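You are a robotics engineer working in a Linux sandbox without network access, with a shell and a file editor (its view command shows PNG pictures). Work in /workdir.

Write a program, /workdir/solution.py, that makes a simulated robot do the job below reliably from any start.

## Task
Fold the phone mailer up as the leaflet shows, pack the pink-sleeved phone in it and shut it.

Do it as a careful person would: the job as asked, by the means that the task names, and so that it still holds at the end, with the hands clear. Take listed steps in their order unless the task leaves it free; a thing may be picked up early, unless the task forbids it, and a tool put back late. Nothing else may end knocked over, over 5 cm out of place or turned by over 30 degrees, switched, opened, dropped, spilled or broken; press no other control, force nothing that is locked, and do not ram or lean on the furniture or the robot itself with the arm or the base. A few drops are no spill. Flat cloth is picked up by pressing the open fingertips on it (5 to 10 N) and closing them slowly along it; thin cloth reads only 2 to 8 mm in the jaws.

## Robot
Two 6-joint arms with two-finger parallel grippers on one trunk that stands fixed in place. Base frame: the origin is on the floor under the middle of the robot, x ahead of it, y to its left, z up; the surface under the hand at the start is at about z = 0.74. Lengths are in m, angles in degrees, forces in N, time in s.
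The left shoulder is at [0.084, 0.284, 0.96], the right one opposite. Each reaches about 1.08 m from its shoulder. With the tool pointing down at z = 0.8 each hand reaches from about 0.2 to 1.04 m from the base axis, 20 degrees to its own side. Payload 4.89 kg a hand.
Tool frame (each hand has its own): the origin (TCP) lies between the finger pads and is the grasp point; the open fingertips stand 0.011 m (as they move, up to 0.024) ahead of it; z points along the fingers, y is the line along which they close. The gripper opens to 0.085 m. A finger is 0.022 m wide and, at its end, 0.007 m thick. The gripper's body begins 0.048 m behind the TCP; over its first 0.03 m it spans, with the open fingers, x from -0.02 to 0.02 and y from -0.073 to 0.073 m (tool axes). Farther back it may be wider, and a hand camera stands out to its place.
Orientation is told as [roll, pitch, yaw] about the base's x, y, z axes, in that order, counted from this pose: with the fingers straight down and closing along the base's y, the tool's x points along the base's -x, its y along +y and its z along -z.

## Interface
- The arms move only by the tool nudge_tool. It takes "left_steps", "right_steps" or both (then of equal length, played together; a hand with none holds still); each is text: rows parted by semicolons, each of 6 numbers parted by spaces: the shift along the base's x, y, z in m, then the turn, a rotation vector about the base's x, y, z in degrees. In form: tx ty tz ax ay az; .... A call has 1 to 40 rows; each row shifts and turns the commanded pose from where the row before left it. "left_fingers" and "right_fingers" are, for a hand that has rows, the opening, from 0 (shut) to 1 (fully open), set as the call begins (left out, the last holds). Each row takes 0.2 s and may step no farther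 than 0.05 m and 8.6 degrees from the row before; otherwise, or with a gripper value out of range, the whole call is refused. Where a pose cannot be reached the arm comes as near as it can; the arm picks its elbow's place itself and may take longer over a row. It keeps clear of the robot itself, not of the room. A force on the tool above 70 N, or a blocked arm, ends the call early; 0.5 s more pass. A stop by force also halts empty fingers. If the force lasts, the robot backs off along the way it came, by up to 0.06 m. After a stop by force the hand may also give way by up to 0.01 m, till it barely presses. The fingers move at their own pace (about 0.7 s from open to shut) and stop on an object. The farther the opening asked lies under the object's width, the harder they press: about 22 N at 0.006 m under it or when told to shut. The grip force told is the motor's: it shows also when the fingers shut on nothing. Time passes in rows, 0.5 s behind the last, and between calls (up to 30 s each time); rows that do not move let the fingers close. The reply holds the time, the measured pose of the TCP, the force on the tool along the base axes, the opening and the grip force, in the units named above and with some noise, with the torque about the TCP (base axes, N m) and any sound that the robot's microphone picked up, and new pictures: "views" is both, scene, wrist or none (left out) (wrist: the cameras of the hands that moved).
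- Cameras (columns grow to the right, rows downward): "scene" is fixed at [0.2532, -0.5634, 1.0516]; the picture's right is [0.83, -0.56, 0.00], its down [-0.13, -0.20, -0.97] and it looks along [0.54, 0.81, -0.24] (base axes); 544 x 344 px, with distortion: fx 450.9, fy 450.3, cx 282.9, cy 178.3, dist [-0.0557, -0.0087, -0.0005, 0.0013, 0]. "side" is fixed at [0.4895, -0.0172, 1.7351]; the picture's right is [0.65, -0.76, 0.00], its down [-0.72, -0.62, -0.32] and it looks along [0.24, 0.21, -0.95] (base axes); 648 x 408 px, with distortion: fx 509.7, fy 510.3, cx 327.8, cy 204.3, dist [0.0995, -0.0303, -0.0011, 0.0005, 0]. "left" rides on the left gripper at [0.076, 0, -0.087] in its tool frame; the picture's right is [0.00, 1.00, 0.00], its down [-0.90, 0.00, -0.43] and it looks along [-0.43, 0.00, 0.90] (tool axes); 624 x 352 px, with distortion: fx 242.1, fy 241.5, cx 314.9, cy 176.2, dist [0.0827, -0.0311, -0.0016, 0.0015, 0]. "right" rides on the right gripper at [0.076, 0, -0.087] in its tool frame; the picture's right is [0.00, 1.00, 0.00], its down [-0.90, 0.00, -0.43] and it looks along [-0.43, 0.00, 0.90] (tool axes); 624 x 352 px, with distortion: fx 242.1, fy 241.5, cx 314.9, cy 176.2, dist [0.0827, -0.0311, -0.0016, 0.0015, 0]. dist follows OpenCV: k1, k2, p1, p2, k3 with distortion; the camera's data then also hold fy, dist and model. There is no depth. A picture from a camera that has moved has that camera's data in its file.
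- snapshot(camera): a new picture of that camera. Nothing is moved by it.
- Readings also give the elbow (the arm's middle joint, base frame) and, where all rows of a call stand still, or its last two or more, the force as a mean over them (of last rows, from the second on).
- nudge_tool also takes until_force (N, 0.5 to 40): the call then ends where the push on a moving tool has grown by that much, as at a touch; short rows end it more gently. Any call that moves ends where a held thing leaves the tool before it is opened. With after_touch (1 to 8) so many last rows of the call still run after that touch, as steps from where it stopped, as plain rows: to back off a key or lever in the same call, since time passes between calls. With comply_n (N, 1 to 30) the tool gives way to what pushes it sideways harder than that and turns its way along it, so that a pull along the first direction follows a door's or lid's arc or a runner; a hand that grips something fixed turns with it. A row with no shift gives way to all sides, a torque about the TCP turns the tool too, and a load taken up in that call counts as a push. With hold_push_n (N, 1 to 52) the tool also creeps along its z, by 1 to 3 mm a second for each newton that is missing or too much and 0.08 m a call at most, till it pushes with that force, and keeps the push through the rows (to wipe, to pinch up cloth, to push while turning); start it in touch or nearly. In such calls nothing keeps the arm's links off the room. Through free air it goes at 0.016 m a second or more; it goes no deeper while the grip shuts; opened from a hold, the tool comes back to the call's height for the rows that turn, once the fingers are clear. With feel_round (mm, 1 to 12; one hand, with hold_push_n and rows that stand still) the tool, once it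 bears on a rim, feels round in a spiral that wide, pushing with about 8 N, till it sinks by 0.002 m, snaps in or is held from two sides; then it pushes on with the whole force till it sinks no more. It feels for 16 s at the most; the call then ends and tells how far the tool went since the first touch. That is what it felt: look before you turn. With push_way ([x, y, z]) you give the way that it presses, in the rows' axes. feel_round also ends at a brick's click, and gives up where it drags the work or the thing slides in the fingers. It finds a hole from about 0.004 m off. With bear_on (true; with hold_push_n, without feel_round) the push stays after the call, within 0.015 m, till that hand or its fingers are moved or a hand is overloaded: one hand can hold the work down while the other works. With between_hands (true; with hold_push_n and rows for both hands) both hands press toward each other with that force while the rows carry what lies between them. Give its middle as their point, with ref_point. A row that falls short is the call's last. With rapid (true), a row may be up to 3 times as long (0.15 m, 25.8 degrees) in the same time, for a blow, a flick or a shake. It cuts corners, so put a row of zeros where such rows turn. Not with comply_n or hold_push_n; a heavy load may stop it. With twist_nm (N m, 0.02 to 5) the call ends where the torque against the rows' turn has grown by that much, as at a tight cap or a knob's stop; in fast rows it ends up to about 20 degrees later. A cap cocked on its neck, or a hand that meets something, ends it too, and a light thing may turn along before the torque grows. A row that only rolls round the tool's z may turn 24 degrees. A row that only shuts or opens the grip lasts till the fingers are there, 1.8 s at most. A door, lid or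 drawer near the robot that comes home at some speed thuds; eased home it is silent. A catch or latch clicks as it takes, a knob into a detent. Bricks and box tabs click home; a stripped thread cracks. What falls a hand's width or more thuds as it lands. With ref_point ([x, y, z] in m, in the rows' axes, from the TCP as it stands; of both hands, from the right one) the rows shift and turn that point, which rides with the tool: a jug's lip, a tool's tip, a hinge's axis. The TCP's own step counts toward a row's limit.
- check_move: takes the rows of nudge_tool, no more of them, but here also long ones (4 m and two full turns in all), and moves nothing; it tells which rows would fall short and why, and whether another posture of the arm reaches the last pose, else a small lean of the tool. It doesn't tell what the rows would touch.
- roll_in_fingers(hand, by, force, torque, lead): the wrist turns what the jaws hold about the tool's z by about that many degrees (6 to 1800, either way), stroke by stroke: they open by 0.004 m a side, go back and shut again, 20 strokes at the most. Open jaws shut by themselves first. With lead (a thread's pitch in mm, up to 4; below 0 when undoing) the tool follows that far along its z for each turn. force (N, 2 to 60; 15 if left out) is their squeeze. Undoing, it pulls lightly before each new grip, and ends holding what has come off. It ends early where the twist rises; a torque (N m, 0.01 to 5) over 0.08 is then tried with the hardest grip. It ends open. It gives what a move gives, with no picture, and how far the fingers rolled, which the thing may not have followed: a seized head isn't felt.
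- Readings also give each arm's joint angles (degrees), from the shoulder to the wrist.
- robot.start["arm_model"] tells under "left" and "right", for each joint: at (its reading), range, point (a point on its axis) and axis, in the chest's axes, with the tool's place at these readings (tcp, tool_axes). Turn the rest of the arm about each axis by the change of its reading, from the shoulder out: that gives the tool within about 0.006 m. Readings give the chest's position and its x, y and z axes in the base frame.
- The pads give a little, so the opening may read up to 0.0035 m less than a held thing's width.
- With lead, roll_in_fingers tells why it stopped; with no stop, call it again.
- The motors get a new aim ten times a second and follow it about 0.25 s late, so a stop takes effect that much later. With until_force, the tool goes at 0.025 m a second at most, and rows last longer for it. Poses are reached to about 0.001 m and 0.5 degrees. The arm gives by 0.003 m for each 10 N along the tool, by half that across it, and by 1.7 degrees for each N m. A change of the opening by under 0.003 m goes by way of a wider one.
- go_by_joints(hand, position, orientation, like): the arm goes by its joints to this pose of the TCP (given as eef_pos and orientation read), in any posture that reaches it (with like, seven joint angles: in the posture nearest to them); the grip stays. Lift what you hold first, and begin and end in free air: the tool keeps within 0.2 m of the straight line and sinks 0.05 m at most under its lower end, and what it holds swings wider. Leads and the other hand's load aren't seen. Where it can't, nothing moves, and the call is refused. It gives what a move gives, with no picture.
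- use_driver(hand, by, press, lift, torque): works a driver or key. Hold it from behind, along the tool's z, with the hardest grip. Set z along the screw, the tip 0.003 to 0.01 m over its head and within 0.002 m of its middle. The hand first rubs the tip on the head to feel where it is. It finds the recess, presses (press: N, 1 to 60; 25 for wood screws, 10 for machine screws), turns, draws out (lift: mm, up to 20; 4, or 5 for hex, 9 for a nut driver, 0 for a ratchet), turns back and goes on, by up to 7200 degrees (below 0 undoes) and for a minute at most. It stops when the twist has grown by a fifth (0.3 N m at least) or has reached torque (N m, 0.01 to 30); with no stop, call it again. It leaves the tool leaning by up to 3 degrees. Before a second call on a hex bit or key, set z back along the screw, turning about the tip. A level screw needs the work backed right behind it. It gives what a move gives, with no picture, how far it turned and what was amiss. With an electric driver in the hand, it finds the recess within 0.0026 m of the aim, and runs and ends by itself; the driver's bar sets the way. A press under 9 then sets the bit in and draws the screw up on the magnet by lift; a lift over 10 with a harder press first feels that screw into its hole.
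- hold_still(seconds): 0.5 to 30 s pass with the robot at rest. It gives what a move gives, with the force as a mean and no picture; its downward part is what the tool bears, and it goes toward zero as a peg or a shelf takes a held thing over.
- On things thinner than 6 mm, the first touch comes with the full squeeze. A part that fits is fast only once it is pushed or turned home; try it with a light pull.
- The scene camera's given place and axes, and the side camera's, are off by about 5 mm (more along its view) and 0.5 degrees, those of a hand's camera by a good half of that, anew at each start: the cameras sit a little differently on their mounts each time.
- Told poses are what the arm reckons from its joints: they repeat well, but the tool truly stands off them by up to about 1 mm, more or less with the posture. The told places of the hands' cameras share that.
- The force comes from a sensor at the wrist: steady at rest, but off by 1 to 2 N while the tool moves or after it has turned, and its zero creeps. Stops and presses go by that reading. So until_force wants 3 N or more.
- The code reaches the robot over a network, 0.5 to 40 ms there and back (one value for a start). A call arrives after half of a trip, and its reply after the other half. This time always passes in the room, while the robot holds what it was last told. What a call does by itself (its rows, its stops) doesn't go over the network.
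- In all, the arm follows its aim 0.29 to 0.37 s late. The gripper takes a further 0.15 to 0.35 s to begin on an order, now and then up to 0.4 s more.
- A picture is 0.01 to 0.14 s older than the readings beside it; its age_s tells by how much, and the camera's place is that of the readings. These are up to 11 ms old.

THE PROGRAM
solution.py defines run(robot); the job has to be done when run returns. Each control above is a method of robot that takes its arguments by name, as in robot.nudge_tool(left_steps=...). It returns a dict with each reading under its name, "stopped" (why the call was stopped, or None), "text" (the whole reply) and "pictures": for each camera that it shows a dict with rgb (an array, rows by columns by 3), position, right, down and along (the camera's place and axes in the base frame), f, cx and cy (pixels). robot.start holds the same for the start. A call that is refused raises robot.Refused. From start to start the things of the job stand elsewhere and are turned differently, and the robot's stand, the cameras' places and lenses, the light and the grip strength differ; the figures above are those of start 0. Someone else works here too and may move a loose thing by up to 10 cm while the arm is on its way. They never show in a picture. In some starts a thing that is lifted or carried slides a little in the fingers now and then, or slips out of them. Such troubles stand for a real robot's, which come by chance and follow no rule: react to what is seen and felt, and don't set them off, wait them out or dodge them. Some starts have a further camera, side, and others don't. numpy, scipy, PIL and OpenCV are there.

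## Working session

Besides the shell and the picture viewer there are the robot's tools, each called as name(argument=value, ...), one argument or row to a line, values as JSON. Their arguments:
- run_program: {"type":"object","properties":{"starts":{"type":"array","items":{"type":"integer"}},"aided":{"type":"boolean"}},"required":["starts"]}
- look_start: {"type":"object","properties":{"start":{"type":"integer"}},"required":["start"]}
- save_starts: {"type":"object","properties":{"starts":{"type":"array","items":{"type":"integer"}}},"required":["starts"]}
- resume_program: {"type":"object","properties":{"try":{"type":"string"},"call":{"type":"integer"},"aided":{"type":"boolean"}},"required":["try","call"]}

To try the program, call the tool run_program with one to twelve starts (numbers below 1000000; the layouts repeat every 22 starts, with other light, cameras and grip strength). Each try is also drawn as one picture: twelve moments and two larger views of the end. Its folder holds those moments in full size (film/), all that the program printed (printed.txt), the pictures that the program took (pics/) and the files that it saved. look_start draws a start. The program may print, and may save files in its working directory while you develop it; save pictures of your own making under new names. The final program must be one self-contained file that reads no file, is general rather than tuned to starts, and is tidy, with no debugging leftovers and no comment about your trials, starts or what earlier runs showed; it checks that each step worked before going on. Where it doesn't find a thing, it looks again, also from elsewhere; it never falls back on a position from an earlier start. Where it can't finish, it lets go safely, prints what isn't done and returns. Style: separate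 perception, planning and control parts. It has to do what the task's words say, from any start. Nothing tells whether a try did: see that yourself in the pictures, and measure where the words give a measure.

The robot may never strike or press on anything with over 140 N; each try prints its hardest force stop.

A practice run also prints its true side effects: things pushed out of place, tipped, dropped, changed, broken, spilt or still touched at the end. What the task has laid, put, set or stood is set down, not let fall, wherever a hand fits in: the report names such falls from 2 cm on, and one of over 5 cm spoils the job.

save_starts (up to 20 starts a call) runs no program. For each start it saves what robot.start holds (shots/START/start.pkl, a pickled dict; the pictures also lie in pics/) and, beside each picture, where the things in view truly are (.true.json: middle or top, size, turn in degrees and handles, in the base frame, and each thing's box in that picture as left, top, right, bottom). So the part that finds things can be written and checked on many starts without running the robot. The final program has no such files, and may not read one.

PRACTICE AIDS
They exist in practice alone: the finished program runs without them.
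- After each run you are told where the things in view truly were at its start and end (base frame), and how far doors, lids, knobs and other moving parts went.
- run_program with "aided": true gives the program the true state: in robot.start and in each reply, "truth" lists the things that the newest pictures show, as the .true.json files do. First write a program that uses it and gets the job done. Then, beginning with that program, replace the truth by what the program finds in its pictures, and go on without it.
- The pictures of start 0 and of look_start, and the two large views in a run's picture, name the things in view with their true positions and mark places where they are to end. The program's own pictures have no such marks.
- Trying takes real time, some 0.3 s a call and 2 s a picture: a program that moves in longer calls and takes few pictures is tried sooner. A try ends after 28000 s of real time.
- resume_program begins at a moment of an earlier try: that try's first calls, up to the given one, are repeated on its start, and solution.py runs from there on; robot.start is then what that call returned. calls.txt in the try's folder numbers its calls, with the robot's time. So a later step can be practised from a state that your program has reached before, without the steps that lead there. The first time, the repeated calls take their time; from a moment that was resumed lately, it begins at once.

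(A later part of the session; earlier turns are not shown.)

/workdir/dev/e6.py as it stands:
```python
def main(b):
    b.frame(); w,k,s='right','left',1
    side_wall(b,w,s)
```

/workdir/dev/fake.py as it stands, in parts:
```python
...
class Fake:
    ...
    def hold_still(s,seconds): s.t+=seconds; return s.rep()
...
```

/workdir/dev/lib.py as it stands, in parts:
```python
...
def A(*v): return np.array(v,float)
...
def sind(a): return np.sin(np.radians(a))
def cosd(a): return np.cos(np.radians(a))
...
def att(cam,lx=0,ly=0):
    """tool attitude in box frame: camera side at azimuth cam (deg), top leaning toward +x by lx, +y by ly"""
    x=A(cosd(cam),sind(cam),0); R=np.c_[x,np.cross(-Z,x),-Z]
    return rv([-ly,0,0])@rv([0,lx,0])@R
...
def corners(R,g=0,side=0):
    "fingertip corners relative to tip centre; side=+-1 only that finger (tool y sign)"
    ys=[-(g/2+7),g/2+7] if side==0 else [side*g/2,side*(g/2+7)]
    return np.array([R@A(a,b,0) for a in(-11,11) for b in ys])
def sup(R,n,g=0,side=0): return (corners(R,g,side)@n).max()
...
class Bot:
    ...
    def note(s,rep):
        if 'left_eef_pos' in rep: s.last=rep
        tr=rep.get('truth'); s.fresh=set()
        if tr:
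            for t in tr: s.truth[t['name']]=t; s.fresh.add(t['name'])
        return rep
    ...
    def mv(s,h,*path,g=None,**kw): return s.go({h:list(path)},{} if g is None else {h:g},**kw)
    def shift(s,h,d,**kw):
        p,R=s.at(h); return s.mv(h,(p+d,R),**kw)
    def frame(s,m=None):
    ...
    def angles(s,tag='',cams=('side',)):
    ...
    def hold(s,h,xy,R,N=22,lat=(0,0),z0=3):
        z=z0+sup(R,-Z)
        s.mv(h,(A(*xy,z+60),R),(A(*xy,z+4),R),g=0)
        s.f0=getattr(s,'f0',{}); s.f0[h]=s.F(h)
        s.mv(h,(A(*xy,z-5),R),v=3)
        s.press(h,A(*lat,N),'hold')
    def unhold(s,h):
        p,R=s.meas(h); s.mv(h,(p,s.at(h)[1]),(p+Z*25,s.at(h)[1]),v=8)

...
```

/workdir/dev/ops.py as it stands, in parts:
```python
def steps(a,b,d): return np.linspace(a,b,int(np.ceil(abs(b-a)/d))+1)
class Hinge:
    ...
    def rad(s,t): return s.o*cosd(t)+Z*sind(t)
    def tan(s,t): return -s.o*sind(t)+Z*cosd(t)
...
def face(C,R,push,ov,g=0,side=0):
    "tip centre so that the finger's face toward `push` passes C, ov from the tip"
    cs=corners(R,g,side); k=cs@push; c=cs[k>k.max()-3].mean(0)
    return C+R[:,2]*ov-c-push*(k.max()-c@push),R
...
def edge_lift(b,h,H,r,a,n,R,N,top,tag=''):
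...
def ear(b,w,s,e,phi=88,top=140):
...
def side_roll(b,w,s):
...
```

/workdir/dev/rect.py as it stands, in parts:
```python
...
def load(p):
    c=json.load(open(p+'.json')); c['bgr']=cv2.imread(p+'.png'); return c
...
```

```bash
cd /workdir; cat dev/lib.py; cat dev/ops.py; cat dev/e4.py; cat dev/e6.py; cat mk.sh
```

```text
import numpy as np, cv2, json, time
from scipy.spatial.transform import Rotation as Rot
np.set_printoptions(precision=1, suppress=True, linewidth=200)
R0=np.diag([-1.,1,-1])
X,Y,Z=np.eye(3)
def A(*v): return np.array(v,float)
def rv(v): return Rot.from_rotvec(np.radians(np.array(v,float))).as_matrix()
def unit(v): v=np.array(v,float); return v/np.linalg.norm(v)
def sind(a): return np.sin(np.radians(a))
def cosd(a): return np.cos(np.radians(a))
def fmt(v): return ' '.join('%.1f'%x for x in v)
def att(cam,lx=0,ly=0):
    """tool attitude in box frame: camera side at azimuth cam (deg), top leaning toward +x by lx, +y by ly"""
    x=A(cosd(cam),sind(cam),0); R=np.c_[x,np.cross(-Z,x),-Z]
    return rv([-ly,0,0])@rv([0,lx,0])@R
def ahead(g):
    "tip ahead of TCP for opening g (mm)"
    return 24+np.sqrt(57.5**2-(g/2-5.7)**2)-57.2
def corners(R,g=0,side=0):
    "fingertip corners relative to tip centre; side=+-1 only that finger (tool y sign)"
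    ys=[-(g/2+7),g/2+7] if side==0 else [side*g/2,side*(g/2+7)]
    return np.array([R@A(a,b,0) for a in(-11,11) for b in ys])
def sup(R,n,g=0,side=0): return (corners(R,g,side)@n).max()
class Stop(Exception): pass
class Bot:
    """box frame, mm. pose = (tip centre, R)"""
    def __init__(s,robot):
        s.r=robot; s.last=robot.start; s.cmd={}; s.truth={}; s.g={}
        for h in('left','right'):
            s.cmd[h]=s.raw(h); s.g[h]=max(0,s.last[h+'_opening']*1000)
        s.note(robot.start)
    def note(s,rep):
        if 'left_eef_pos' in rep: s.last=rep
        tr=rep.get('truth'); s.fresh=set()
        if tr:
            for t in tr: s.truth[t['name']]=t; s.fresh.add(t['name'])
        return rep
    def raw(s,h):
        return np.array(s.last[h+'_eef_pos'],float), Rot.from_euler('xyz',s.last[h+'_orientation'],degrees=True).as_matrix()@R0
    def F(s,h): return s.Rb.T@np.array(s.last[h+'_ft_force'])
    def world(s,h,pose):
        p,R=pose; R=s.Rb@R
        return s.ob+s.Rb@np.array(p,float)/1000-R[:,2]*ahead(s.g[h])/1000,R
    def local(s,h,pose,g=None):
        p,R=pose
        return s.Rb.T@(p+R[:,2]*ahead(s.g[h] if g is None else g)/1000-s.ob)*1000, s.Rb.T@R
    def at(s,h): return s.local(h,s.cmd[h])
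    def meas(s,h): return s.local(h,s.raw(h),max(0,s.last[h+'_opening']*1000))
    def rows(s,start,path,v,w):
        p,R=start; out=[]
        for q,Q in path:
            d=q-p; r=np.degrees(Rot.from_matrix(Q@R.T).as_rotvec())
            n=int(max(1,np.ceil(np.linalg.norm(d)*1000/v-1e-6),np.ceil(np.linalg.norm(r)/w-1e-6)))
            out+=[np.r_[d/n,r/n]]*n; p,R=q,Q
        return out
    def go(s,paths,g={},v=40,w=8.0,tag=None,**kw):
        s.g.update(g)
        paths={h:[s.world(h,q) for q in p] for h,p in paths.items()}
        rows={h:s.rows(s.cmd[h],p,v,w) for h,p in paths.items()}
        n=max(len(r) for r in rows.values())
        for h in rows: rows[h]+= [np.zeros(6)]*(n-len(rows[h]))
        for i in range(0,n,40):
            a={h+'_steps':';'.join(' '.join('%.5f'%x for x in r) for r in rows[h][i:i+40]) for h in rows}
            if i==0:
                for h,f in g.items(): a[h+'_fingers']=min(1,f/85)
            rep=s.note(s.r.nudge_tool(**a,**kw))
            extra=[l for l in rep['text'].split('\n') if not l.startswith(('time_s','left_','right_','chest','left joints','right joints'))]
            extra=[l[:160] for l in extra if 'changed by as much' not in l and 'stops so far' not in l]
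            if extra: print('   !!',extra)
            if rep['stopped'] and 'passed its limit' in rep['stopped']: raise Stop()
            if rep['stopped']: break
        for h in paths:
            s.cmd[h]=paths[h][-1]
        if rep['stopped']:
            for h in s.cmd: s.cmd[h]=s.raw(h)
        for h in paths:
            if not rep['stopped'] and np.linalg.norm(s.raw(h)[0]-s.cmd[h][0])>0.012+0.0007*np.linalg.norm(s.F(h)):
                print('SHORT',tag,h,s.meas(h)[0],s.at(h)[0]); raise Stop()
        if tag: s.say(tag,*paths)
        return rep
    def say(s,tag,*hs):
        print(f"[{tag}] t={s.last['time_s']:.0f}",*[f"{h[0].upper()} {fmt(s.meas(h)[0])} F {fmt(s.F(h))}"+(' o %.1f'%(s.last[h+'_opening']*1000) if s.last[h+'_opening']>0.002 else '') for h in hs or('left','right')])
    def mv(s,h,*path,g=None,**kw): return s.go({h:list(path)},{} if g is None else {h:g},**kw)
    def shift(s,h,d,**kw):
        p,R=s.at(h); return s.mv(h,(p+d,R),**kw)
    def frame(s,m=None):
        m=m or s.truth['phone mailer']; s.Rb=rv([0,0,m['yaw']]); s.ob=A(m['centre'][0],m['centre'][1],0.740)
        L={'front wall':(0,-59),'back wall':(0,59),'left outer wall':(-103,0),'right outer wall':(103,0)}
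        if all(abs(t.get('now',0))<2 for n,t in s.truth.items() if 'outer' in n or 'top' in n):
            L.update({'left wall top':(-156.3,0),'right wall top':(156.3,0),'left inner wall':(-163,0),'right inner wall':(163,0)})
        P=[(L[n[13:]],t['pivot'][:2]) for n,t in s.truth.items() if n[13:] in L and n in s.fresh]+[((0,0),m['centre'][:2])]
        a=np.array([complex(*p[0]) for p in P])/1000; c=np.array([complex(*p[1]) for p in P])
        r=((c-c.mean())*np.conj(a-a.mean())).sum(); r=r+2e-2*np.exp(1j*np.radians(m['yaw'])); r/=abs(r); o=c.mean()-r*a.mean()
        s.Rb=rv([0,0,np.degrees(np.angle(r))]); s.ob=A(o.real,o.imag,0.740)
    def angles(s,tag='',cams=('side',)):
        fr=set()
        for c in cams:
            s.note(s.r.snapshot(camera=c)); fr|=s.fresh
        m=s.truth['phone mailer']
        ab=lambda n:''.join(w[0] for w in n[13:].split()).upper()
        old=s.__dict__.setdefault('old',{}); ch=[]
        for n in sorted(fr):
            if 'now' in s.truth[n] and abs(s.truth[n]['now']-old.get(n,0))>1: old[n]=s.truth[n]['now']; ch.append('%s=%.0f'%(ab(n),old[n]))
        bx=(*(s.Rb.T@(np.array(m['centre'])-s.ob)*1000).round(),m['yaw'],m['tilt'])
        print('  <%s>'%tag,*(['box',*bx] if bx!=old.get('bx') else []),*ch); old['bx']=bx
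    def press(s,h,want,tag=None,n=3):
        "servo the resting force on the tool to want (box frame), given zero f0"
        for i in range(n):
            e=want-(s.F(h)-s.f0[h])
            if np.abs(e).max()<2: break
            s.shift(h,-e*0.36,v=4)
        if tag: s.say(tag,h)
    def hold(s,h,xy,R,N=22,lat=(0,0),z0=3):
        z=z0+sup(R,-Z)
        s.mv(h,(A(*xy,z+60),R),(A(*xy,z+4),R),g=0)
        s.f0=getattr(s,'f0',{}); s.f0[h]=s.F(h)
        s.mv(h,(A(*xy,z-5),R),v=3)
        s.press(h,A(*lat,N),'hold')
    def unhold(s,h):
        p,R=s.meas(h); s.mv(h,(p,s.at(h)[1]),(p+Z*25,s.at(h)[1]),v=8)

def run(robot):
    b=Bot(robot)
    if 'phone mailer' not in b.truth or robot.start['time_s']>0: b.note(robot.snapshot(camera='side'))
    try: main(b)
    except Stop: print('stopped early')
def steps(a,b,d): return np.linspace(a,b,int(np.ceil(abs(b-a)/d))+1)
class Hinge:
    def __init__(s,p,out): s.p=np.array(p,float); s.o=unit(out); s.ax=np.cross(s.o,Z)
    def rad(s,t): return s.o*cosd(t)+Z*sind(t)
    def tan(s,t): return -s.o*sind(t)+Z*cosd(t)
    def at(s,t,r,a=0,off=-1.5): return s.p+r*s.rad(t)+off*s.tan(t)+a*s.ax
def face(C,R,push,ov,g=0,side=0):
    "tip centre so that the finger's face toward `push` passes C, ov from the tip"
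    cs=corners(R,g,side); k=cs@push; c=cs[k>k.max()-3].mean(0)
    return C+R[:,2]*ov-c-push*(k.max()-c@push),R
def onto(C,R,push): return C-push*sup(R,push),R
def align(a,b):
    c=np.cross(a,b); n=np.linalg.norm(c)
    return np.eye(3) if n<1e-9 else Rot.from_rotvec(c/n*np.arctan2(n,a@b)).as_matrix()
def edge_lift(b,h,H,r,a,n,R,N,top,tag=''):
    def P(t,s,dz=0):
        T=rv(H.ax*t); e=np.cross(Z,n); Q=align(e,T@e)
        return face(H.at(t,r,a)-s*(T@n)+(T@Z)*0.3+Z*dz,Q@R,-Q@n,0)
    b.mv(h,P(0,-8,40),P(0,-6,0),g=0); f0=b.F(h); sq=N*0.3
    for i in range(4):
        b.mv(h,P(0,sq),v=5); f=(b.F(h)-f0)@n
        if abs(f-N)<1.5: break
        sq+=np.clip((N-f)*0.42,-3,3)
    b.say(tag+' sq %.1f'%sq,h)
    b.mv(h,*[P(t,sq) for t in steps(0,top,min(10,800/r))[1:]],tag=tag+' up'); b.angles()
    f=np.linalg.norm(b.F(h)-f0)
    b.mv(h,P(top,-6),v=10)
    if f<3 and not hasattr(b.r,'worst'): print('lost edge'); raise Stop()
def crease(b,w,H,a,R,t0,top,wait):
    Q=lambda t:onto(H.at(t,np.interp(t,[100,170],[34,40]),a,-1),R,H.tan(t))
    t=top+6; b.mv(w,*[Q(x) for x in steps(t0,t,10)])
    for i in range(4):
        p,M=b.meas(w); c=corners(M)+p-H.p; u=c@H.o; z=c[:,2]
        th=np.degrees(np.arctan2(z,u)+np.arcsin(1.5/np.hypot(u,z))).max()-3
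        if th>top-1.5 or t>top+24: break
        t+=min(10,(top-th)*1.4); b.mv(w,Q(t),w=4)
    b.say('crease %.0f %.0f'%(t,th),w); b.angles()
    b.note(b.r.hold_still(seconds=wait))
    b.mv(w,*[Q(x) for x in steps(t,75,12)[1:]])
def back_wall(b,w,k,s,top=151):
    H=Hinge((0,59,1.5),Y); n=unit((s*15,43,0)); a=s*113; r=101.7
    b.hold(k,(0,-30),att(-90,-s*35,-20),30,(-2*s,-8))
    R=att(-90-s*19)
    edge_lift(b,w,Hinge((0,112,1.5),Y),r,a,n,R,12,38,tag='lid'); b.angles()
    R=att(-90-s*19,s*25)
    P=lambda al,be,sq:face(H.at(al,53,a,0)+(r-sq)*H.rad(al+be)-1.5*H.tan(al+be),R,-n,15)
    b.mv(w,(P(0,11,-12)[0]+Z*40,R),P(0,11,-8),v=25); b.mv(w,P(0,11,2),tag='lid2')
    R2=att(-90,s*30,15)
    b.mv(w,*[P(t,np.interp(t,[0,12],[11,21]),2) for t in steps(0,68,5)[1:]],tag='lid85'); b.angles()
    Q=lambda t,r,a:face(H.at(t,r,a,1),R2,H.tan(t),0)
    b.mv(w,Q(108,125,s*100),Q(102,42,s*55),v=15,tag='down'); b.angles()
    crease(b,w,H,s*50,R2,102,top,25); p,_=b.at(w)
    b.mv(w,(p+A(s*60,40,0),R2),(A(s*210,130,70),att(-90,s*30))); b.angles('back done')
def front_wall(b,w,k,s,top=149):
    H=Hinge((0,-59,1.5),-Y); a=-s*35; r=53
    b.unhold(k); b.hold(k,(s*5,14),att(-90,-s*35),30,(0,8))
    R=att(-90)
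    b.mv(w,(A(s*210,-140,90),R))
    edge_lift(b,w,H,r,a,-Y,R,15,48,tag='front'); b.angles()
    R=att(-90,0,-15); n=-R[:,0]
    P=lambda t,sq:face(H.at(t,r,a)-sq*H.rad(t),R,n,9)
    b.mv(w,(P(18,-10)[0]+Z*20,R),(P(18,0)[0]-Y*8,R),v=20)
    path=[P(t,np.interp(t,[20,40,60],[3,3,0])) for t in steps(18,70,10)]
    def Q(t):
        R=att(-90,s*np.interp(t,[80,110],[0,25]),-15)
        return face(H.at(t,43,a,1),R,H.tan(t),0)
    b.mv(w,*path,*[Q(t) for t in steps(80,110,10)])
    crease(b,w,H,a,Q(110)[1],115,top,25); p,R=b.at(w)
    b.mv(w,(p+A(0,-20,10),R)); b.angles('front done')
def ear(b,w,s,e,phi=88,top=140):
    "e=-1 front, +1 back"
    up=A(0,e*cosd(phi),sind(phi)); m=A(0,-e*sind(phi),cosd(phi)); H=A(s*100,e*59,1.5)+up*17
    R=att(-90,s*48)
    def P(t,off=0):
        d=s*X*cosd(t)+m*sind(t); n=-s*X*sind(t)+m*cosd(t)
        return H+np.interp(t,[0,90],[42,35])*d-n*(sup(R,n)+1+off),R
    p=P(-48,8)[0]
    b.mv(w,(p+A(s*70,e*30,60),R),(p+A(0,e*15,0),R),(p,R))
    b.mv(w,*[P(t) for t in steps(-48,top,12)],tag='ear'); b.angles()
    b.mv(w,*[P(t) for t in steps(top,60,15)[1:]]); b.shift(w,A(s*50,0,70)); b.angles('ear done')
def side_wall(b,w,s):
    H=Hinge((s*103,0,1.5),s*X); R=att(-90+s*90); n=s*X
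    b.mv(w,(A(s*240,0,70),R))
    edge_lift(b,w,Hinge((s*159,0,1.5),n),54,0,n,R,12,56,tag='side'); b.angles()
    side_roll(b,w,s)
def side_roll(b,w,s):
    H=Hinge((s*103,0,1.5),s*X); n=s*X
    g=26; R=att(-90); sd=int(np.sign(R[:,1]@(-n)))
    def P(al,b1,b2,d=37,sq=0,lead=0):
        ga=al+b1+b2
        T=H.p+53.3*H.rad(al)+6.7*H.rad(al+b1)
        if ga<80: return face(T+(50-sq)*H.rad(ga)-1.5*H.tan(ga),R,-n,13,g,sd)
        C=T+d*H.rad(ga); cs=corners(R,g,sd); t=H.tan(ga); c=cs.mean(0)
        return C-c-t*(((cs-c)@t).max()+1.5-lead),R
    p,R=P(0,0,17)
    b.mv(w,(p+A(s*20,0,70),R),g=g); b.mv(w,(p+s*10*X,R),v=25)
    b.mv(w,P(0,0,17,sq=2),v=6,tag='touch')
    b.mv(w,*[P(al,*np.interp(al,[0,20],[0,1])*A(11,17)+A(0,17),sq=2) for al in steps(0,40,7)[1:]],tag='side 40'); b.angles()
    if b.truth['phone mailer right outer wall']['now']<15 and not hasattr(b.r,'worst'): raise Stop()
    b.mv(w,*[P(al,11,30,np.interp(al,[60,90],[37,14]),lead=np.interp(al,[60,90],[1,3])) for al in steps(40,90,7)[1:]],tag='side up'); b.angles('',(w,'side'))
    for t0,t1 in((11,40),(40,65),(65,90)):
        b.mv(w,*[P(90,t,30,13,lead=3.5) for t in steps(t0,t1,12)[1:]],tag='roll%d'%t1); b.angles('',(w,))
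    V=lambda z,g:(A(s*(104.5-g/2),0,z),att(-90))
    for g,z in((26,36),(26,16),(18,14)):
        b.mv(w,V(z,g),g=g,v=6,w=6,tag='v%d'%g); b.angles('',(w,))
    b.mv(w,*[V(14,9.7)]*5,g=0,tag='pinch'); b.angles('',(w,'side'))
    b.mv(w,*[V(14,9.7)]*3,g=30); b.shift(w,Z*80); b.angles('locked',(w,'side','scene'))
def main(b):
    b.frame(); w,k,s='right','left',1
    b.go({k:[(A(-40,-30,150),att(-90,-35))],w:[(A(130,220,150),att(-109))]},{k:0,w:0})
    back_wall(b,w,k,s); front_wall(b,w,k,s)
    ear(b,w,s,-1); ear(b,w,s,1)
    b.unhold(k); b.hold(k,(-s*10,0),att(-90,-s*35),30,(-6*s,0))
    side_wall(b,w,s)
def main(b):
    b.frame(); w,k,s='right','left',1
    side_wall(b,w,s)
#!/bin/bash
cd /workdir; cat dev/lib.py "$@" > solution.py
```

```bash
cd /workdir; ls runs/025_start1 runs/025_start1/pics tmp; cat runs/025_start1/printed.txt | tail -40; cat runs/026_start1/calls.txt | tail -40 | cut -c1-150
```

```text
runs/025_start1:
calls.txt
film
film.png
pics
printed.txt
solution.py

runs/025_start1/pics:
000_left.json
000_left.png
000_right.json
000_right.png
000_scene.json
000_scene.png
000_side.json
000_side.png
013_side.json
013_side.png
015_side.json
015_side.png
020_side.json
020_side.png
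023_side.json
023_side.png
027_side.json
027_side.png
032_side.json
032_side.png
047_side.json
047_side.png
049_side.json
049_side.png
056_side.json
056_side.png
061_side.json
061_side.png
065_side.json
065_side.png
068_side.json
068_side.png
072_side.json
072_side.png
075_side.json
075_side.png
088_side.json
088_side.png
090_side.json
090_side.png
096_side.json
096_side.png
098_side.json
098_side.png
099_scene.json
099_scene.png
101_right.json
101_right.png
102_side.json
102_side.png
104_right.json
104_right.png
105_side.json
105_side.png
107_right.json
107_right.png
108_side.json
108_side.png
110_right.json
110_right.png
112_right.json
112_right.png
115_right.json
115_right.png
117_right.json
117_right.png
118_side.json
118_side.png
121_right.json
121_right.png
122_side.json
122_side.png
123_scene.json
123_scene.png

tmp:
a.png
avg.png
b.png
c.png
t.py
  <back done> BW=88 LBE=-30 L=-24 RBE=-28
[hold] t=65 L 5.0 13.7 4.5 F -0.9 10.2 30.2
[front sq 3.1] t=72 R 34.6 -124.5 0.3 F 0.3 -14.6 0.2
[front up] t=73 R 34.5 -107.9 39.2 F 2.1 -11.9 4.1
  <> FW=46
  <> FW=18
[crease 165 153] t=82 R 34.1 -28.6 22.0 F 3.1 -19.5 11.3
  <> FW=153 LFE=-49 RFE=-49
  <front done> FW=95 LFE=-40 RFE=-40
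[ear] t=117 R 77.0 -27.7 20.8 F 0.5 -0.1 -0.7
  <> box -1.0 -1.0 1.0 -130.0 0 FW=82
  <ear done>
[ear] t=126 R 76.9 30.7 20.6 F 1.5 -1.8 -0.4
  <> BW=83 L=-25 RBE=147 RLW=-1
  <ear done> BW=80 RBE=75
[hold] t=136 L -10.6 -0.2 4.4 F 0.4 3.3 24.1
[side sq 3.6] t=141 R 223.4 1.5 -0.2 F 12.6 -0.1 5.4
[side up] t=143 R 199.0 1.3 42.8 F 4.1 0.4 2.0
  <> box -3.0 -3.0 1.0 -130.0 0 RIW=44 RWT=15
  <> RIW=32 ROW=10 RWT=9
[touch] t=150 R 240.6 1.1 0.1 F 4.5 0.8 0.7 o 48.3
[side 40] t=151 R 191.3 0.9 71.8 F 1.3 -0.6 -0.4 o 47.6
  <> RIW=39 ROW=34 RWT=13
[side up] t=154 R 104.5 1.2 84.3 F 1.1 -0.6 0.0 o 47.6
  <> BW=79 RBE=89 RFE=-51 RIW=34 ROW=88 RWT=11
[roll90] t=156 R 84.9 1.4 51.9 F 0.8 -0.2 1.9 o 47.6
  <> RBE=90 RFE=-57 RIW=77 ROW=90 RWT=18
[roll115] t=157 R 84.7 1.1 38.0 F -0.1 -1.3 1.6 o 47.9
  <> RIW=102 ROW=89 RWT=16
[roll135] t=158 R 89.9 1.5 29.2 F -2.0 0.7 2.2 o 47.9
  <> RBE=89 RFE=-53 RIW=119
[v38] t=159 R 83.8 0.9 21.6 F -1.0 -1.7 0.8 o 38.1
  <> RFE=-56 RIW=125 RWT=13
[v28] t=161 R 89.0 1.0 18.3 F -1.8 -1.7 -0.6 o 29.7
  <> box -1.0 -2.0 1.0 -129.0 0 LFE=-38 RFE=-59 RIW=128 RWT=22
[v18] t=162 R 93.6 1.3 19.0 F -1.1 -0.9 -0.6 o 20.3
  <> BW=80 RIW=125 RWT=36
[pinch] t=165 R 99.3 1.1 18.7 F 2.9 -1.9 -0.6 o 9.1
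  <> RIW=123 ROW=90 RWT=56
  <locked> BW=82 RBE=80 RFE=-40 RIW=72 ROW=51 RWT=27
65 135.9 s nudge_tool
66 137.2 s nudge_tool
67 138.0 s nudge_tool
68 138.9 s nudge_tool
69 142.2 s nudge_tool
70 143.5 s nudge_tool
71 144.6 s nudge_tool
72 145.5 s nudge_tool
73 147.3 s nudge_tool
74 147.3 s snapshot
75 148.2 s nudge_tool
76 148.3 s snapshot
77 151.4 s nudge_tool
78 152.6 s nudge_tool
79 153.7 s nudge_tool
80 155.6 s nudge_tool
81 155.6 s snapshot
82 157.9 s nudge_tool
83 157.9 s snapshot
84 157.9 s snapshot
85 159.2 s nudge_tool
86 159.2 s snapshot
87 160.5 s nudge_tool
88 160.5 s snapshot
89 161.8 s nudge_tool
90 161.8 s snapshot
91 163.0 s nudge_tool
92 163.0 s snapshot
93 165.3 s nudge_tool
94 165.3 s snapshot
95 166.8 s nudge_tool
96 166.9 s snapshot
97 169.2 s nudge_tool
98 169.2 s snapshot
99 169.2 s snapshot
100 170.5 s nudge_tool
101 171.7 s nudge_tool
102 171.8 s snapshot
103 171.8 s snapshot
104 171.8 s snapshot
```

View /workdir/tmp/avg.png

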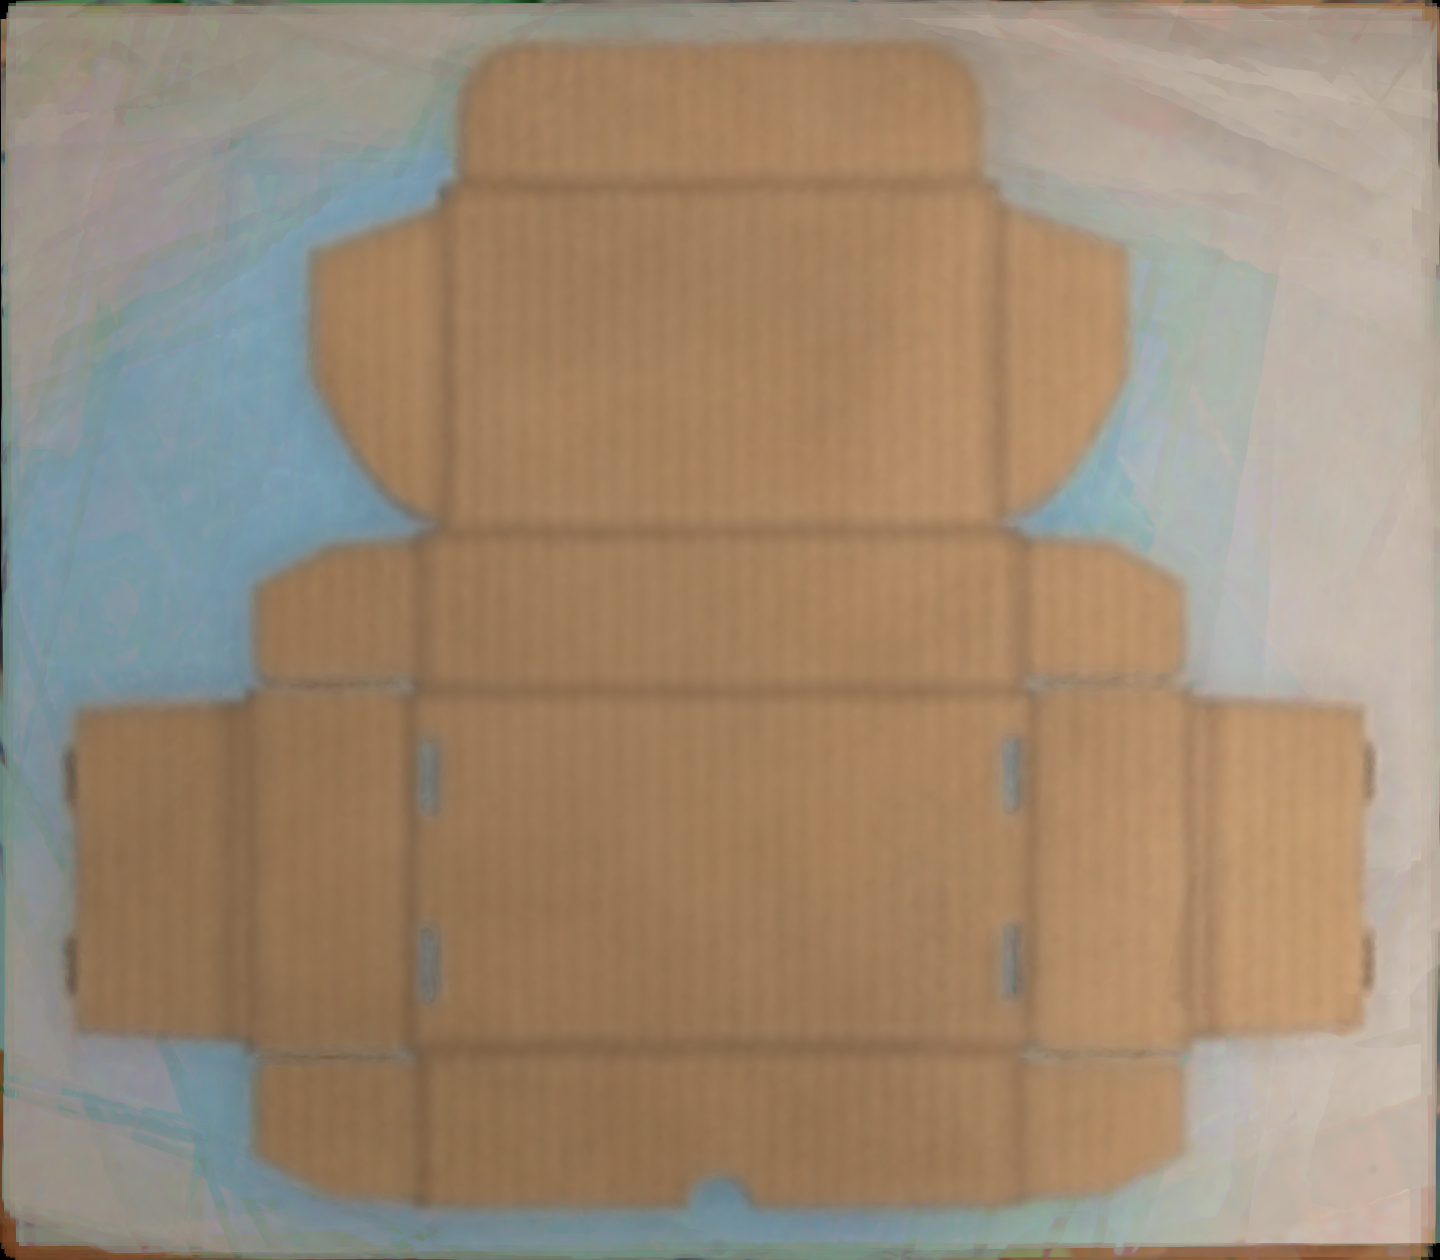

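```bash
cd /workdir; python3 -c "
import cv2,numpy as np
a=[cv2.imread('runs/025_start1/pics/%s.png'%n) for n in ('107_right','112_right','117_right','121_right')]
cv2.imwrite('tmp/a.png',np.vstack([np.hstack(a[:2]),np.hstack(a[2:])]))
"; python3 -c "
import json
t=json.load(open('/workdir/shots/1/pics/000_side.true.json'))
t=t if isinstance(t,list) else t.get('things',t)
for x in t:
    if 'right' in x['name'] or x['name'] in('phone mailer',): print(x)
"
```

```text
{'name': 'phone mailer', 'centre': [0.759, 0.046, 0.741], 'size': [0.206, 0.118, 0.003], 'yaw': -129.0, 'tilt': 0, 'foot_top_z': [0.74, 0.743], 'box': [308, 199, 404, 303]}
{'name': 'phone mailer right inner wall', 'centre': [0.64, -0.101, 0.741], 'handles': [[0.629, -0.115, 0.741]], 'moves': 'turns', 'axis': [-0.78, 0.63, 0.0], 'pivot': [0.656, -0.08, 0.741], 'now': 0.0, 'shut_open': [90.0, 0.0], 'box': [377, 296, 432, 347]}
{'name': 'phone mailer right wall top', 'centre': [0.659, -0.078, 0.741], 'moves': 'turns', 'axis': [-0.78, 0.63, 0.0], 'pivot': [0.661, -0.075, 0.741], 'now': 0.0, 'shut_open': [90.0, 0.0], 'box': [375, 294, 419, 326]}
{'name': 'phone mailer right outer wall', 'centre': [0.677, -0.055, 0.741], 'moves': 'turns', 'axis': [-0.78, 0.63, 0.0], 'pivot': [0.694, -0.034, 0.741], 'now': -0.0, 'shut_open': [90.0, 0.0], 'box': [359, 272, 419, 325]}
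{'name': 'phone mailer right front ear', 'centre': [0.615, 0.002, 0.741], 'handles': [[0.604, -0.017, 0.741]], 'moves': 'turns', 'axis': [-0.78, 0.63, 0.0], 'pivot': [0.629, 0.023, 0.741], 'now': -0.0, 'shut_open': [90.0, 0.0], 'box': [340, 302, 371, 332]}
{'name': 'phone mailer right back ear', 'centre': [0.745, -0.105, 0.741], 'handles': [[0.729, -0.118, 0.741]], 'moves': 'turns', 'axis': [-0.78, 0.63, 0.0], 'pivot': [0.763, -0.086, 0.741], 'now': 0.0, 'shut_open': [90.0, 0.0], 'box': [404, 259, 431, 291]}
{'name': 'phone mailer right lid wing', 'centre': [0.822, -0.148, 0.741], 'handles': [[0.821, -0.169, 0.741]], 'moves': 'turns', 'axis': [-0.78, 0.63, 0.0], 'pivot': [0.832, -0.131, 0.741], 'now': 0.0, 'shut_open': [90.0, 0.0], 'box': [421, 230, 465, 261]}
```

View /workdir/tmp/a.png

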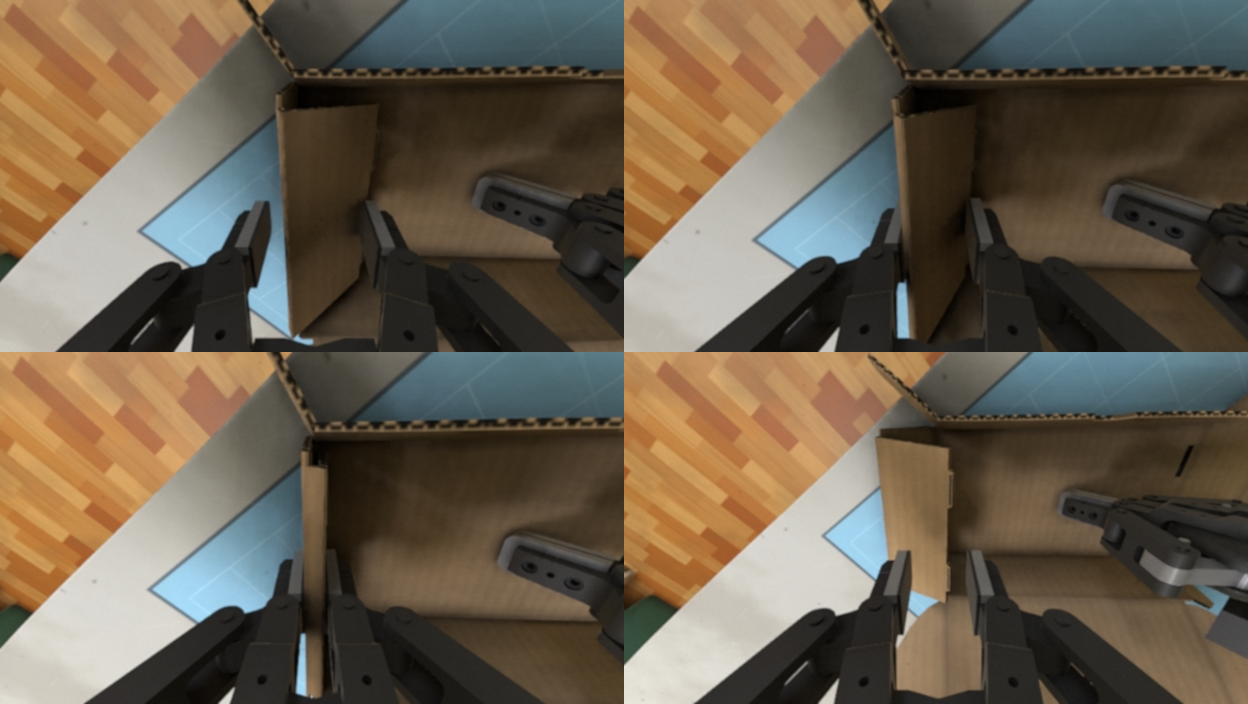

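```bash
cd /workdir; python3 - <<'E'
s=open('dev/ops.py').read()
i=s.index('def side_roll')
s=s[:i]+'''def side_roll(b,w,s):
    H=Hinge((s*103,0,1.5),s*X); n=s*X
    g=48; R=att(-90); sd=int(np.sign(R[:,1]@(-n)))
    def P(al,b1,b2,d=37,sq=0,lead=0):
        ga=al+b1+b2
        T=H.p+53.3*H.rad(al)+6.7*H.rad(al+b1)
        if ga<80: return face(T+(50-sq)*H.rad(ga)-1.5*H.tan(ga),R,-n,13,g,sd)
        C=T+d*H.rad(ga); cs=corners(R,g,sd); t=H.tan(ga); c=cs.mean(0)
        return C-c-t*(((cs-c)@t).max()+1.5-lead),R
    p,R=P(0,0,17)
    b.mv(w,(p+A(s*20,0,70),R),g=g); b.mv(w,(p+s*10*X,R),v=25)
    b.mv(w,P(0,0,17,sq=2),v=6,tag='touch')
    b.mv(w,*[P(al,*np.interp(al,[0,20],[0,1])*A(11,17)+A(0,17),sq=2) for al in steps(0,40,7)[1:]],tag='side 40'); b.angles()
    b.mv(w,*[P(al,11,30,37,lead=1) for al in steps(40,90,7)[1:]],tag='side up'); b.angles('',(w,'side'))
    for t0,t1 in((30,55),(55,80),(80,105)):
        b.mv(w,*[P(90,15,t,np.interp(t,[30,105],[37,44]),lead=1) for t in steps(t0,t1,12)[1:]],tag='roll%d'%t1); b.angles('',(w,))
    V=lambda z,g:(A(s*(104.8-g/2),0,z),att(-90))
    for g,z in((38,30),(28,26),(18,24),(13,24)):
        b.mv(w,*[V(z,g)]*2,g=g,v=6,w=6,tag='v%d'%g); b.angles('',(w,))
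    b.mv(w,*[V(24,9.7)]*4,g=7,tag='light'); b.angles('',(w,))
    b.mv(w,V(15,9.7),v=3,tag='slide'); b.angles('',(w,))
    b.mv(w,*[V(15,9.7)]*4,g=0,tag='pinch'); b.angles('',(w,))
    b.mv(w,V(1,9.7),v=3,tag='slide'); b.angles('',(w,'side'))
    b.mv(w,V(8,9.7),V(8,9.7),V(8,9.7),g=15,tag='ease'); b.angles('',(w,))
    b.mv(w,*[V(8,9.7)]*3,g=30); b.angles('open',(w,)); b.shift(w,Z*80); b.angles('locked',(w,'side','scene'))
'''
open('dev/ops.py','w').write(s)
open('dev/e6.py','w').write('''def main(b):
    b.frame(); w,k,s='right','left',1
    side_roll(b,w,s)
''')
E
./mk.sh dev/ops.py dev/e6.py; sed -n 1,200p runs/026_start1/printed.txt | tail -32
```

```text
  <> FW=90 RFE=137
  <ear done> FW=87 RFE=69
[ear] t=128 R 81.2 28.7 20.1 F 1.5 -1.0 -0.5
  <> box 0.0 -0.0 1.0 -130.0 0 BW=86 RBE=140
  <ear done> BW=82 RBE=71
[hold] t=139 L -10.0 -0.3 4.4 F -7.5 3.7 30.5
[side sq 2.7] t=146 R 225.0 1.9 0.8 F 13.5 0.0 4.5
[side up] t=147 R 200.8 2.3 45.5 F 6.5 0.5 6.0
  <> RIW=46 RWT=13
  <> RIW=18 RWT=-0
[touch] t=154 R 231.0 0.7 0.6 F 5.2 -1.5 1.0 o 26.9
[side 40] t=156 R 173.0 0.9 77.3 F 1.3 -0.1 0.1 o 25.5
  <> BW=80 FW=81 RBE=73 RFE=74 RIW=42 ROW=39 RWT=13
[side up] t=158 R 110.1 0.7 73.2 F 0.5 -0.8 1.9 o 25.9
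  <> RBE=84 RFE=85 RIW=70 ROW=70 RWT=16
[roll40] t=159 R 103.0 0.9 63.6 F 0.4 0.3 1.7 o 25.9
  <> RIW=85 ROW=74
[roll65] t=160 R 101.2 0.9 60.0 F 2.5 -2.6 11.0 o 26.2
  <> RBE=86 RFE=86 RIW=91 ROW=75
[roll90] t=162 R 102.7 0.8 59.2 F 5.8 -2.6 22.7 o 27.3
  <> ROW=72 RWT=18
   !! ['stopped in row 3 (right hand): the held thing left the tool; the commanded pose is now the measured one']
[v26] t=163 R 98.4 1.6 57.7 F 0.7 -1.4 2.4 o 26.2
  <> box -0.0 1.0 1.0 -130.0 0 RBE=84 RFE=85 RIW=59 ROW=69 RWT=53
[v26] t=165 R 84.2 2.1 47.9 F 1.8 -3.7 60.2 o 33.6
  <> BW=90 FW=89 RBE=126 RFE=117 RIW=53 ROW=92 RWT=58
[v18] t=167 R 86.2 2.1 47.0 F -5.3 -3.4 59.5 o 32.5
  <> RBE=123 RIW=58 RWT=56
   !! ['stopped in row 5 (right hand): the held thing left the tool; the commanded pose is now the measured one']
[pinch] t=169 R 95.9 1.6 25.5 F -1.1 -0.8 0.1 o 35.3
  <> box 8.0 -0.0 1.0 -129.0 0 RBE=89 RFE=89 RIW=79 ROW=88 RWT=77
  <locked> box 17.0 0.0 1.0 -129.0 0 BW=88 RBE=84 RFE=86 RIW=49 ROW=48 RWT=43
```

resume_program(
  try="026_start1",
  call=76,
  aided=true,
)

```text
start 1: the program ran to its end; ended at 179 s after 40 calls; force stops 0; side effects: post mailer is still touched; picture: runs/027_start1/film.png
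truly, at the start (base frame, m): phone mailer middle [0.759, 0.046, 0.741], turned -129.0 degrees; pink-sleeved phone middle [0.74, 0.314, 0.75], turned 128.0 degrees; phone mailer inside top [0.762, 0.044, 0.743], turned -129.0 degrees; phone mailer left front ear middle [0.773, 0.197, 0.741], turned to -0.0 degrees (shut 90.0, open 0.0); phone mailer right inner wall middle [0.64, -0.101, 0.741], turned to 0.0 degrees (shut 90.0, open 0.0); phone mailer front wall middle [0.693, 0.1, 0.741], turned to 0.0 degrees (shut 90.0, open 0.0); phone mailer right wall top middle [0.659, -0.078, 0.741], turned to 0.0 degrees (shut 90.0, open 0.0); phone mailer right outer wall middle [0.677, -0.055, 0.741], turned to -0.0 degrees (shut 90.0, open 0.0); phone mailer right front ear middle [0.615, 0.002, 0.741], turned to -0.0 degrees (shut 90.0, open 0.0); phone mailer left wall top middle [0.86, 0.17, 0.741], turned to 0.0 degrees (shut 90.0, open 0.0); phone mailer left outer wall middle [0.841, 0.147, 0.741], turned to -0.0 degrees (shut 90.0, open 0.0); phone mailer left inner wall middle [0.879, 0.193, 0.741], turned to 0.0 degrees (shut 90.0, open 0.0); phone mailer right back ear middle [0.745, -0.105, 0.741], turned to 0.0 degrees (shut 90.0, open 0.0); phone mailer right lid wing middle [0.822, -0.148, 0.741], turned to 0.0 degrees (shut 90.0, open 0.0); phone mailer left back ear middle [0.904, 0.091, 0.741], turned to 0.0 degrees (shut 90.0, open 0.0)
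truly, at the end (base frame, m): phone mailer middle [0.759, 0.046, 0.741], turned -130.0 degrees; pink-sleeved phone middle [0.74, 0.314, 0.75], turned 128.0 degrees; phone mailer inside top [0.762, 0.043, 0.743], turned -130.0 degrees; phone mailer right inner wall middle [0.686, -0.043, 0.801], turned to 71.5 degrees (shut 90.0, open 0.0); phone mailer front wall middle [0.711, 0.086, 0.768], turned to 82.2 degrees (shut 90.0, open 0.0); phone mailer back wall middle [0.807, 0.006, 0.768], turned to 82.1 degrees (shut 90.0, open 0.0); phone mailer right wall top middle [0.671, -0.06, 0.786], turned to 31.1 degrees (shut 90.0, open 0.0); phone mailer right front ear middle [0.664, -0.011, 0.77], turned to 80.5 degrees (shut 90.0, open 0.0); phone mailer right back ear middle [0.721, -0.058, 0.77], turned to 80.5 degrees (shut 90.0, open 0.0); phone mailer right outer wall middle [0.682, -0.047, 0.762], turned to 50.7 degrees (shut 90.0, open 0.0); phone mailer right lid wing middle [0.763, -0.102, 0.844], turned to 1.3 degrees (shut 90.0, open 0.0); phone mailer left outer wall middle [0.842, 0.146, 0.742], turned to 0.7 degrees (shut 90.0, open 0.0); phone mailer left front ear middle [0.776, 0.188, 0.764], turned to -35.2 degrees (shut 90.0, open 0.0); phone mailer left back ear middle [0.895, 0.092, 0.765], turned to -30.1 degrees (shut 90.0, open 0.0); phone mailer lid middle [0.834, -0.016, 0.842], turned to -25.0 degrees (shut 90.0, open 0.0); phone mailer left wall top middle [0.861, 0.169, 0.742], turned to -0.0 degrees (shut 90.0, open 0.0)
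truly, parts that move: phone mailer left front ear turns from 90 (shut) to 0 (open) degrees: -0 at the start, -63.1 to -0 on the way, -35.2 at the end; phone mailer right inner wall turns from 90 (shut) to 0 (open) degrees: 0 at the start, 0 to 128.7 on the way, 71.5 at the end; phone mailer front wall turns from 90 (shut) to 0 (open) degrees: 0 at the start, 0 to 156 on the way, 82.2 at the end; phone mailer right wall top turns from 90 (shut) to 0 (open) degrees: 0 at the start, -0.2 to 59.7 on the way, 31.1 at the end; phone mailer right outer wall turns from 90 (shut) to 0 (open) degrees: -0 at the start, -0 to 90.5 on the way, 50.7 at the end; phone mailer right front ear turns from 90 (shut) to 0 (open) degrees: -0 at the start, -63.1 to 136.9 on the way, 80.5 at the end; phone mailer left wall top turns from 90 (shut) to 0 (open) degrees: 0 at the start, 0 to 0 on the way, -0 at the end; phone mailer left outer wall turns from 90 (shut) to 0 (open) degrees: -0 at the start, -0 to 0.7 on the way, 0.7 at the end
[touch] t=154 R 241.6 -0.5 1.8 F 4.3 -1.0 1.0 o 48.3
[side 40] t=156 R 184.3 -0.1 77.8 F 0.8 -0.9 -1.2 o 47.6
  <> box 0.0 -0.0 1.0 -130.0 0 BW=80 FW=81 LBE=-30 LFE=-35 L=-25 RBE=73 RFE=73 RIW=44 RLW=1 ROW=37 RWT=14
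[side up] t=158 R 107.5 -0.2 91.7 F 0.0 -0.5 0.6 o 47.6
  <> RBE=89 RFE=89 RIW=34 ROW=88 RWT=10
[roll55] t=159 R 92.4 -0.3 77.8 F 0.6 0.2 1.7 o 47.9
  <> RIW=49 ROW=90 RWT=16
[roll80] t=161 R 87.5 -0.4 60.1 F 0.6 -0.7 1.7 o 47.9
  <> RIW=75
[roll105] t=162 R 89.8 -0.3 42.0 F -0.8 -0.4 1.5 o 47.9
  <> RIW=103
[v38] t=163 R 85.6 -0.2 31.2 F -0.2 -0.3 2.0 o 38.1
  <> RIW=117 RWT=14
[v28] t=164 R 90.6 -0.2 27.8 F -1.9 -1.2 2.2 o 29.0
  <> RIW=129
[v18] t=166 R 94.6 -0.3 26.0 F -7.1 -1.5 2.0 o 20.6
  <> RIW=126 RWT=30
[v13] t=167 R 96.3 -0.4 25.2 F -8.4 -1.1 1.3 o 17.5
  <> RWT=38
[light] t=169 R 99.4 -0.4 24.0 F -4.7 -1.4 0.8 o 11.5
  <> BW=81 RIW=123 RWT=52
[slide] t=171 R 100.0 -0.2 21.7 F 1.9 -1.5 14.2 o 10.1
  <> RWT=56
[pinch] t=173 R 100.8 -0.2 20.4 F 1.4 -1.8 11.8 o 9.1
  <> FW=82 RIW=121 RWT=58
[slide] t=174 R 100.7 -0.1 20.2 F 11.2 -5.0 39.3 o 9.1
  <> RIW=120 RWT=60
[ease] t=176 R 99.5 -0.6 8.1 F -2.4 -0.4 -0.9 o 15.0
  <> RWT=54
  <open> RIW=115 RWT=50
  <locked> RBE=80 RFE=80 RIW=72 ROW=51 RWT=31
```

```bash
cd /workdir; python3 - <<'E'
s=open('dev/ops.py').read()
i=s.index('def ear(')
s=s[:i]+'''def ear(b,w,s,e,phi=89,top=166):
    "e=-1 front, +1 back"
    up=A(0,e*cosd(phi),sind(phi)); m=A(0,-e*sind(phi),cosd(phi)); H=A(s*100,e*59,0)
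    def P(t,off=0):
        R=att(-90,s*np.interp(t,[80,130],[48,35]),-e*np.interp(t,[100,150],[0,18]))
        d=s*X*cosd(t)+m*sind(t); n=-s*X*sind(t)+m*cosd(t)
        c=corners(R); k=c[np.argmax(c@n)]; r=np.interp(t,[0,90,140],[42,35,40])
        q=H+r*d-n*(sup(R,n)+1+off)-d*(k@d)*np.interp(t,[90,140],[0,1])
        q[2]=sup(R,-Z)+np.interp(t,[30,90],[12,6.5])
        return q,R
    p,R=P(-48,8)
    b.mv(w,(p+A(s*70,e*30,60),R),(p+A(0,e*15,0),R),(p,R))
    b.mv(w,*[P(t) for t in steps(-48,100,12)]); b.angles()
    b.mv(w,*[P(t) for t in steps(100,top,12)[1:]],tag='ear'); b.angles()
    b.note(b.r.hold_still(seconds=10)); b.angles()
    b.mv(w,*[P(t) for t in steps(top,120,15)[1:]]); b.angles()
    b.mv(w,*[P(t) for t in steps(120,75,15)[1:]]); b.angles(); b.shift(w,A(s*50,0,70)); b.angles('ear done')
def side_wall(b,w,s):
    H=Hinge((s*103,0,1.5),s*X); R=att(-90+s*90); n=s*X
    b.mv(w,(A(s*240,0,70),R))
    edge_lift(b,w,Hinge((s*159,0,1.5),n),54,0,n,R,12,56,tag='side'); b.angles()
    side_raise(b,w,s); side_ridge(b,w,s); side_roll(b,w,s)
def chain(s,R,g=0):
    H=Hinge((s*103,0,1.5),s*X); n=s*X; sd=int(np.sign(R[:,1]@(-n))) if g else 0
    def P(al,b1,b2,d=37,sq=0,lead=0):
        ga=al+b1+b2
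        T=H.p+53.3*H.rad(al)+6.7*H.rad(al+b1)
        if ga<80: return face(T+(50-sq)*H.rad(ga)-1.5*H.tan(ga),R,-n,13,g,sd)
        C=T+d*H.rad(ga); cs=corners(R,g,sd); t=H.tan(ga); c=cs.mean(0)
        return C-c-t*(((cs-c)@t).max()+1.5-lead),R
    return P
def side_raise(b,w,s):
    R=att(-90+s*90); P=chain(s,R)
    p,R=P(0,0,17)
    b.mv(w,(p+A(s*15,0,30),R),(p+s*10*X,R),v=25)
    b.mv(w,P(0,0,17,sq=2),v=6,tag='touch')
    b.mv(w,*[P(al,*np.interp(al,[0,20],[0,1])*A(11,17)+A(0,17),sq=2) for al in steps(0,40,7)[1:]],tag='side 40'); b.angles()
    b.mv(w,*[P(al,11,30,37,lead=1) for al in steps(40,90,7)[1:]],tag='side up'); b.angles()
    b.mv(w,(A(s*150,0,92),R),(A(s*195,0,80),R),(A(s*195,0,64),R),v=20); b.angles('free')
def side_ridge(b,w,s):
    R=att(-90+s*90); E=lambda x,z:(A(s*(x+11),0,z),R)
    b.mv(w,E(104,64),v=12,tag='E'); b.angles()
    for x,z in((97,62),(91,57),(88,51),(87,46)):
        b.mv(w,E(x,z),v=3,tag='E%d'%z); b.angles('',(w,'side'))
    b.note(b.r.hold_still(seconds=8))
    b.mv(w,E(88,58),E(66,59),v=5,tag='slid'); b.angles('',(w,'side'))
def side_roll(b,w,s):
    V=lambda x,z:(A(s*x,0,z),att(-90))
    b.mv(w,V(74,60),tag='spun'); b.angles('',(w,))
    b.mv(w,*[V(74,61)]*4,g=26,tag='o26'); b.angles('',(w,))
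    b.mv(w,*[V(86,61)]*4,g=46,tag='o46'); b.angles('',(w,))
    b.mv(w,V(87,42),v=6,tag='down'); b.angles('',(w,))
    V=lambda z,g:(A(s*(104.8-g/2),0,z),att(-90))
    for g,z in((38,28),(28,22),(18,18),(13,14)):
        b.mv(w,*[V(z,g)]*2,g=g,v=6,w=6,tag='v%d'%g); b.angles('',(w,))
    b.mv(w,*[V(12,9.7)]*4,g=0,tag='pinch'); b.angles('',(w,'side'))
    b.mv(w,*[V(12,9.7)]*3,g=30); b.angles('open',(w,)); b.shift(w,Z*80); b.angles('locked',(w,'side','scene'))
'''
open('dev/ops.py','w').write(s)
open('dev/e6.py','w').write('''def main(b):
    b.frame(); w,k,s='right','left',1
    b.f0={k:A(0,0,0)}
    ear(b,w,s,-1); ear(b,w,s,1)
    b.unhold(k); b.hold(k,(-s*10,0),att(-90,-s*35),30,(-6*s,0))
    side_wall(b,w,s)
''')
E
./mk.sh dev/ops.py dev/e4.py; python3 dev/fake.py 1 | tail -20; ./mk.sh dev/ops.py dev/e6.py; sed -n 44,56p runs/026_start1/calls.txt
```

```text
1 calls 87 t 199 {'hands': np.float64(9.803), 'arms': np.float64(30.465), 'd': np.float64(0.748)}
44 82.1 s nudge_tool
45 83.0 s nudge_tool
46 83.0 s snapshot
47 108.6 s hold_still
48 110.8 s nudge_tool
49 111.7 s nudge_tool
50 111.7 s snapshot
51 114.2 s nudge_tool
52 118.3 s nudge_tool
53 118.3 s snapshot
54 120.2 s nudge_tool
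55 121.5 s nudge_tool
56 121.5 s snapshot
```

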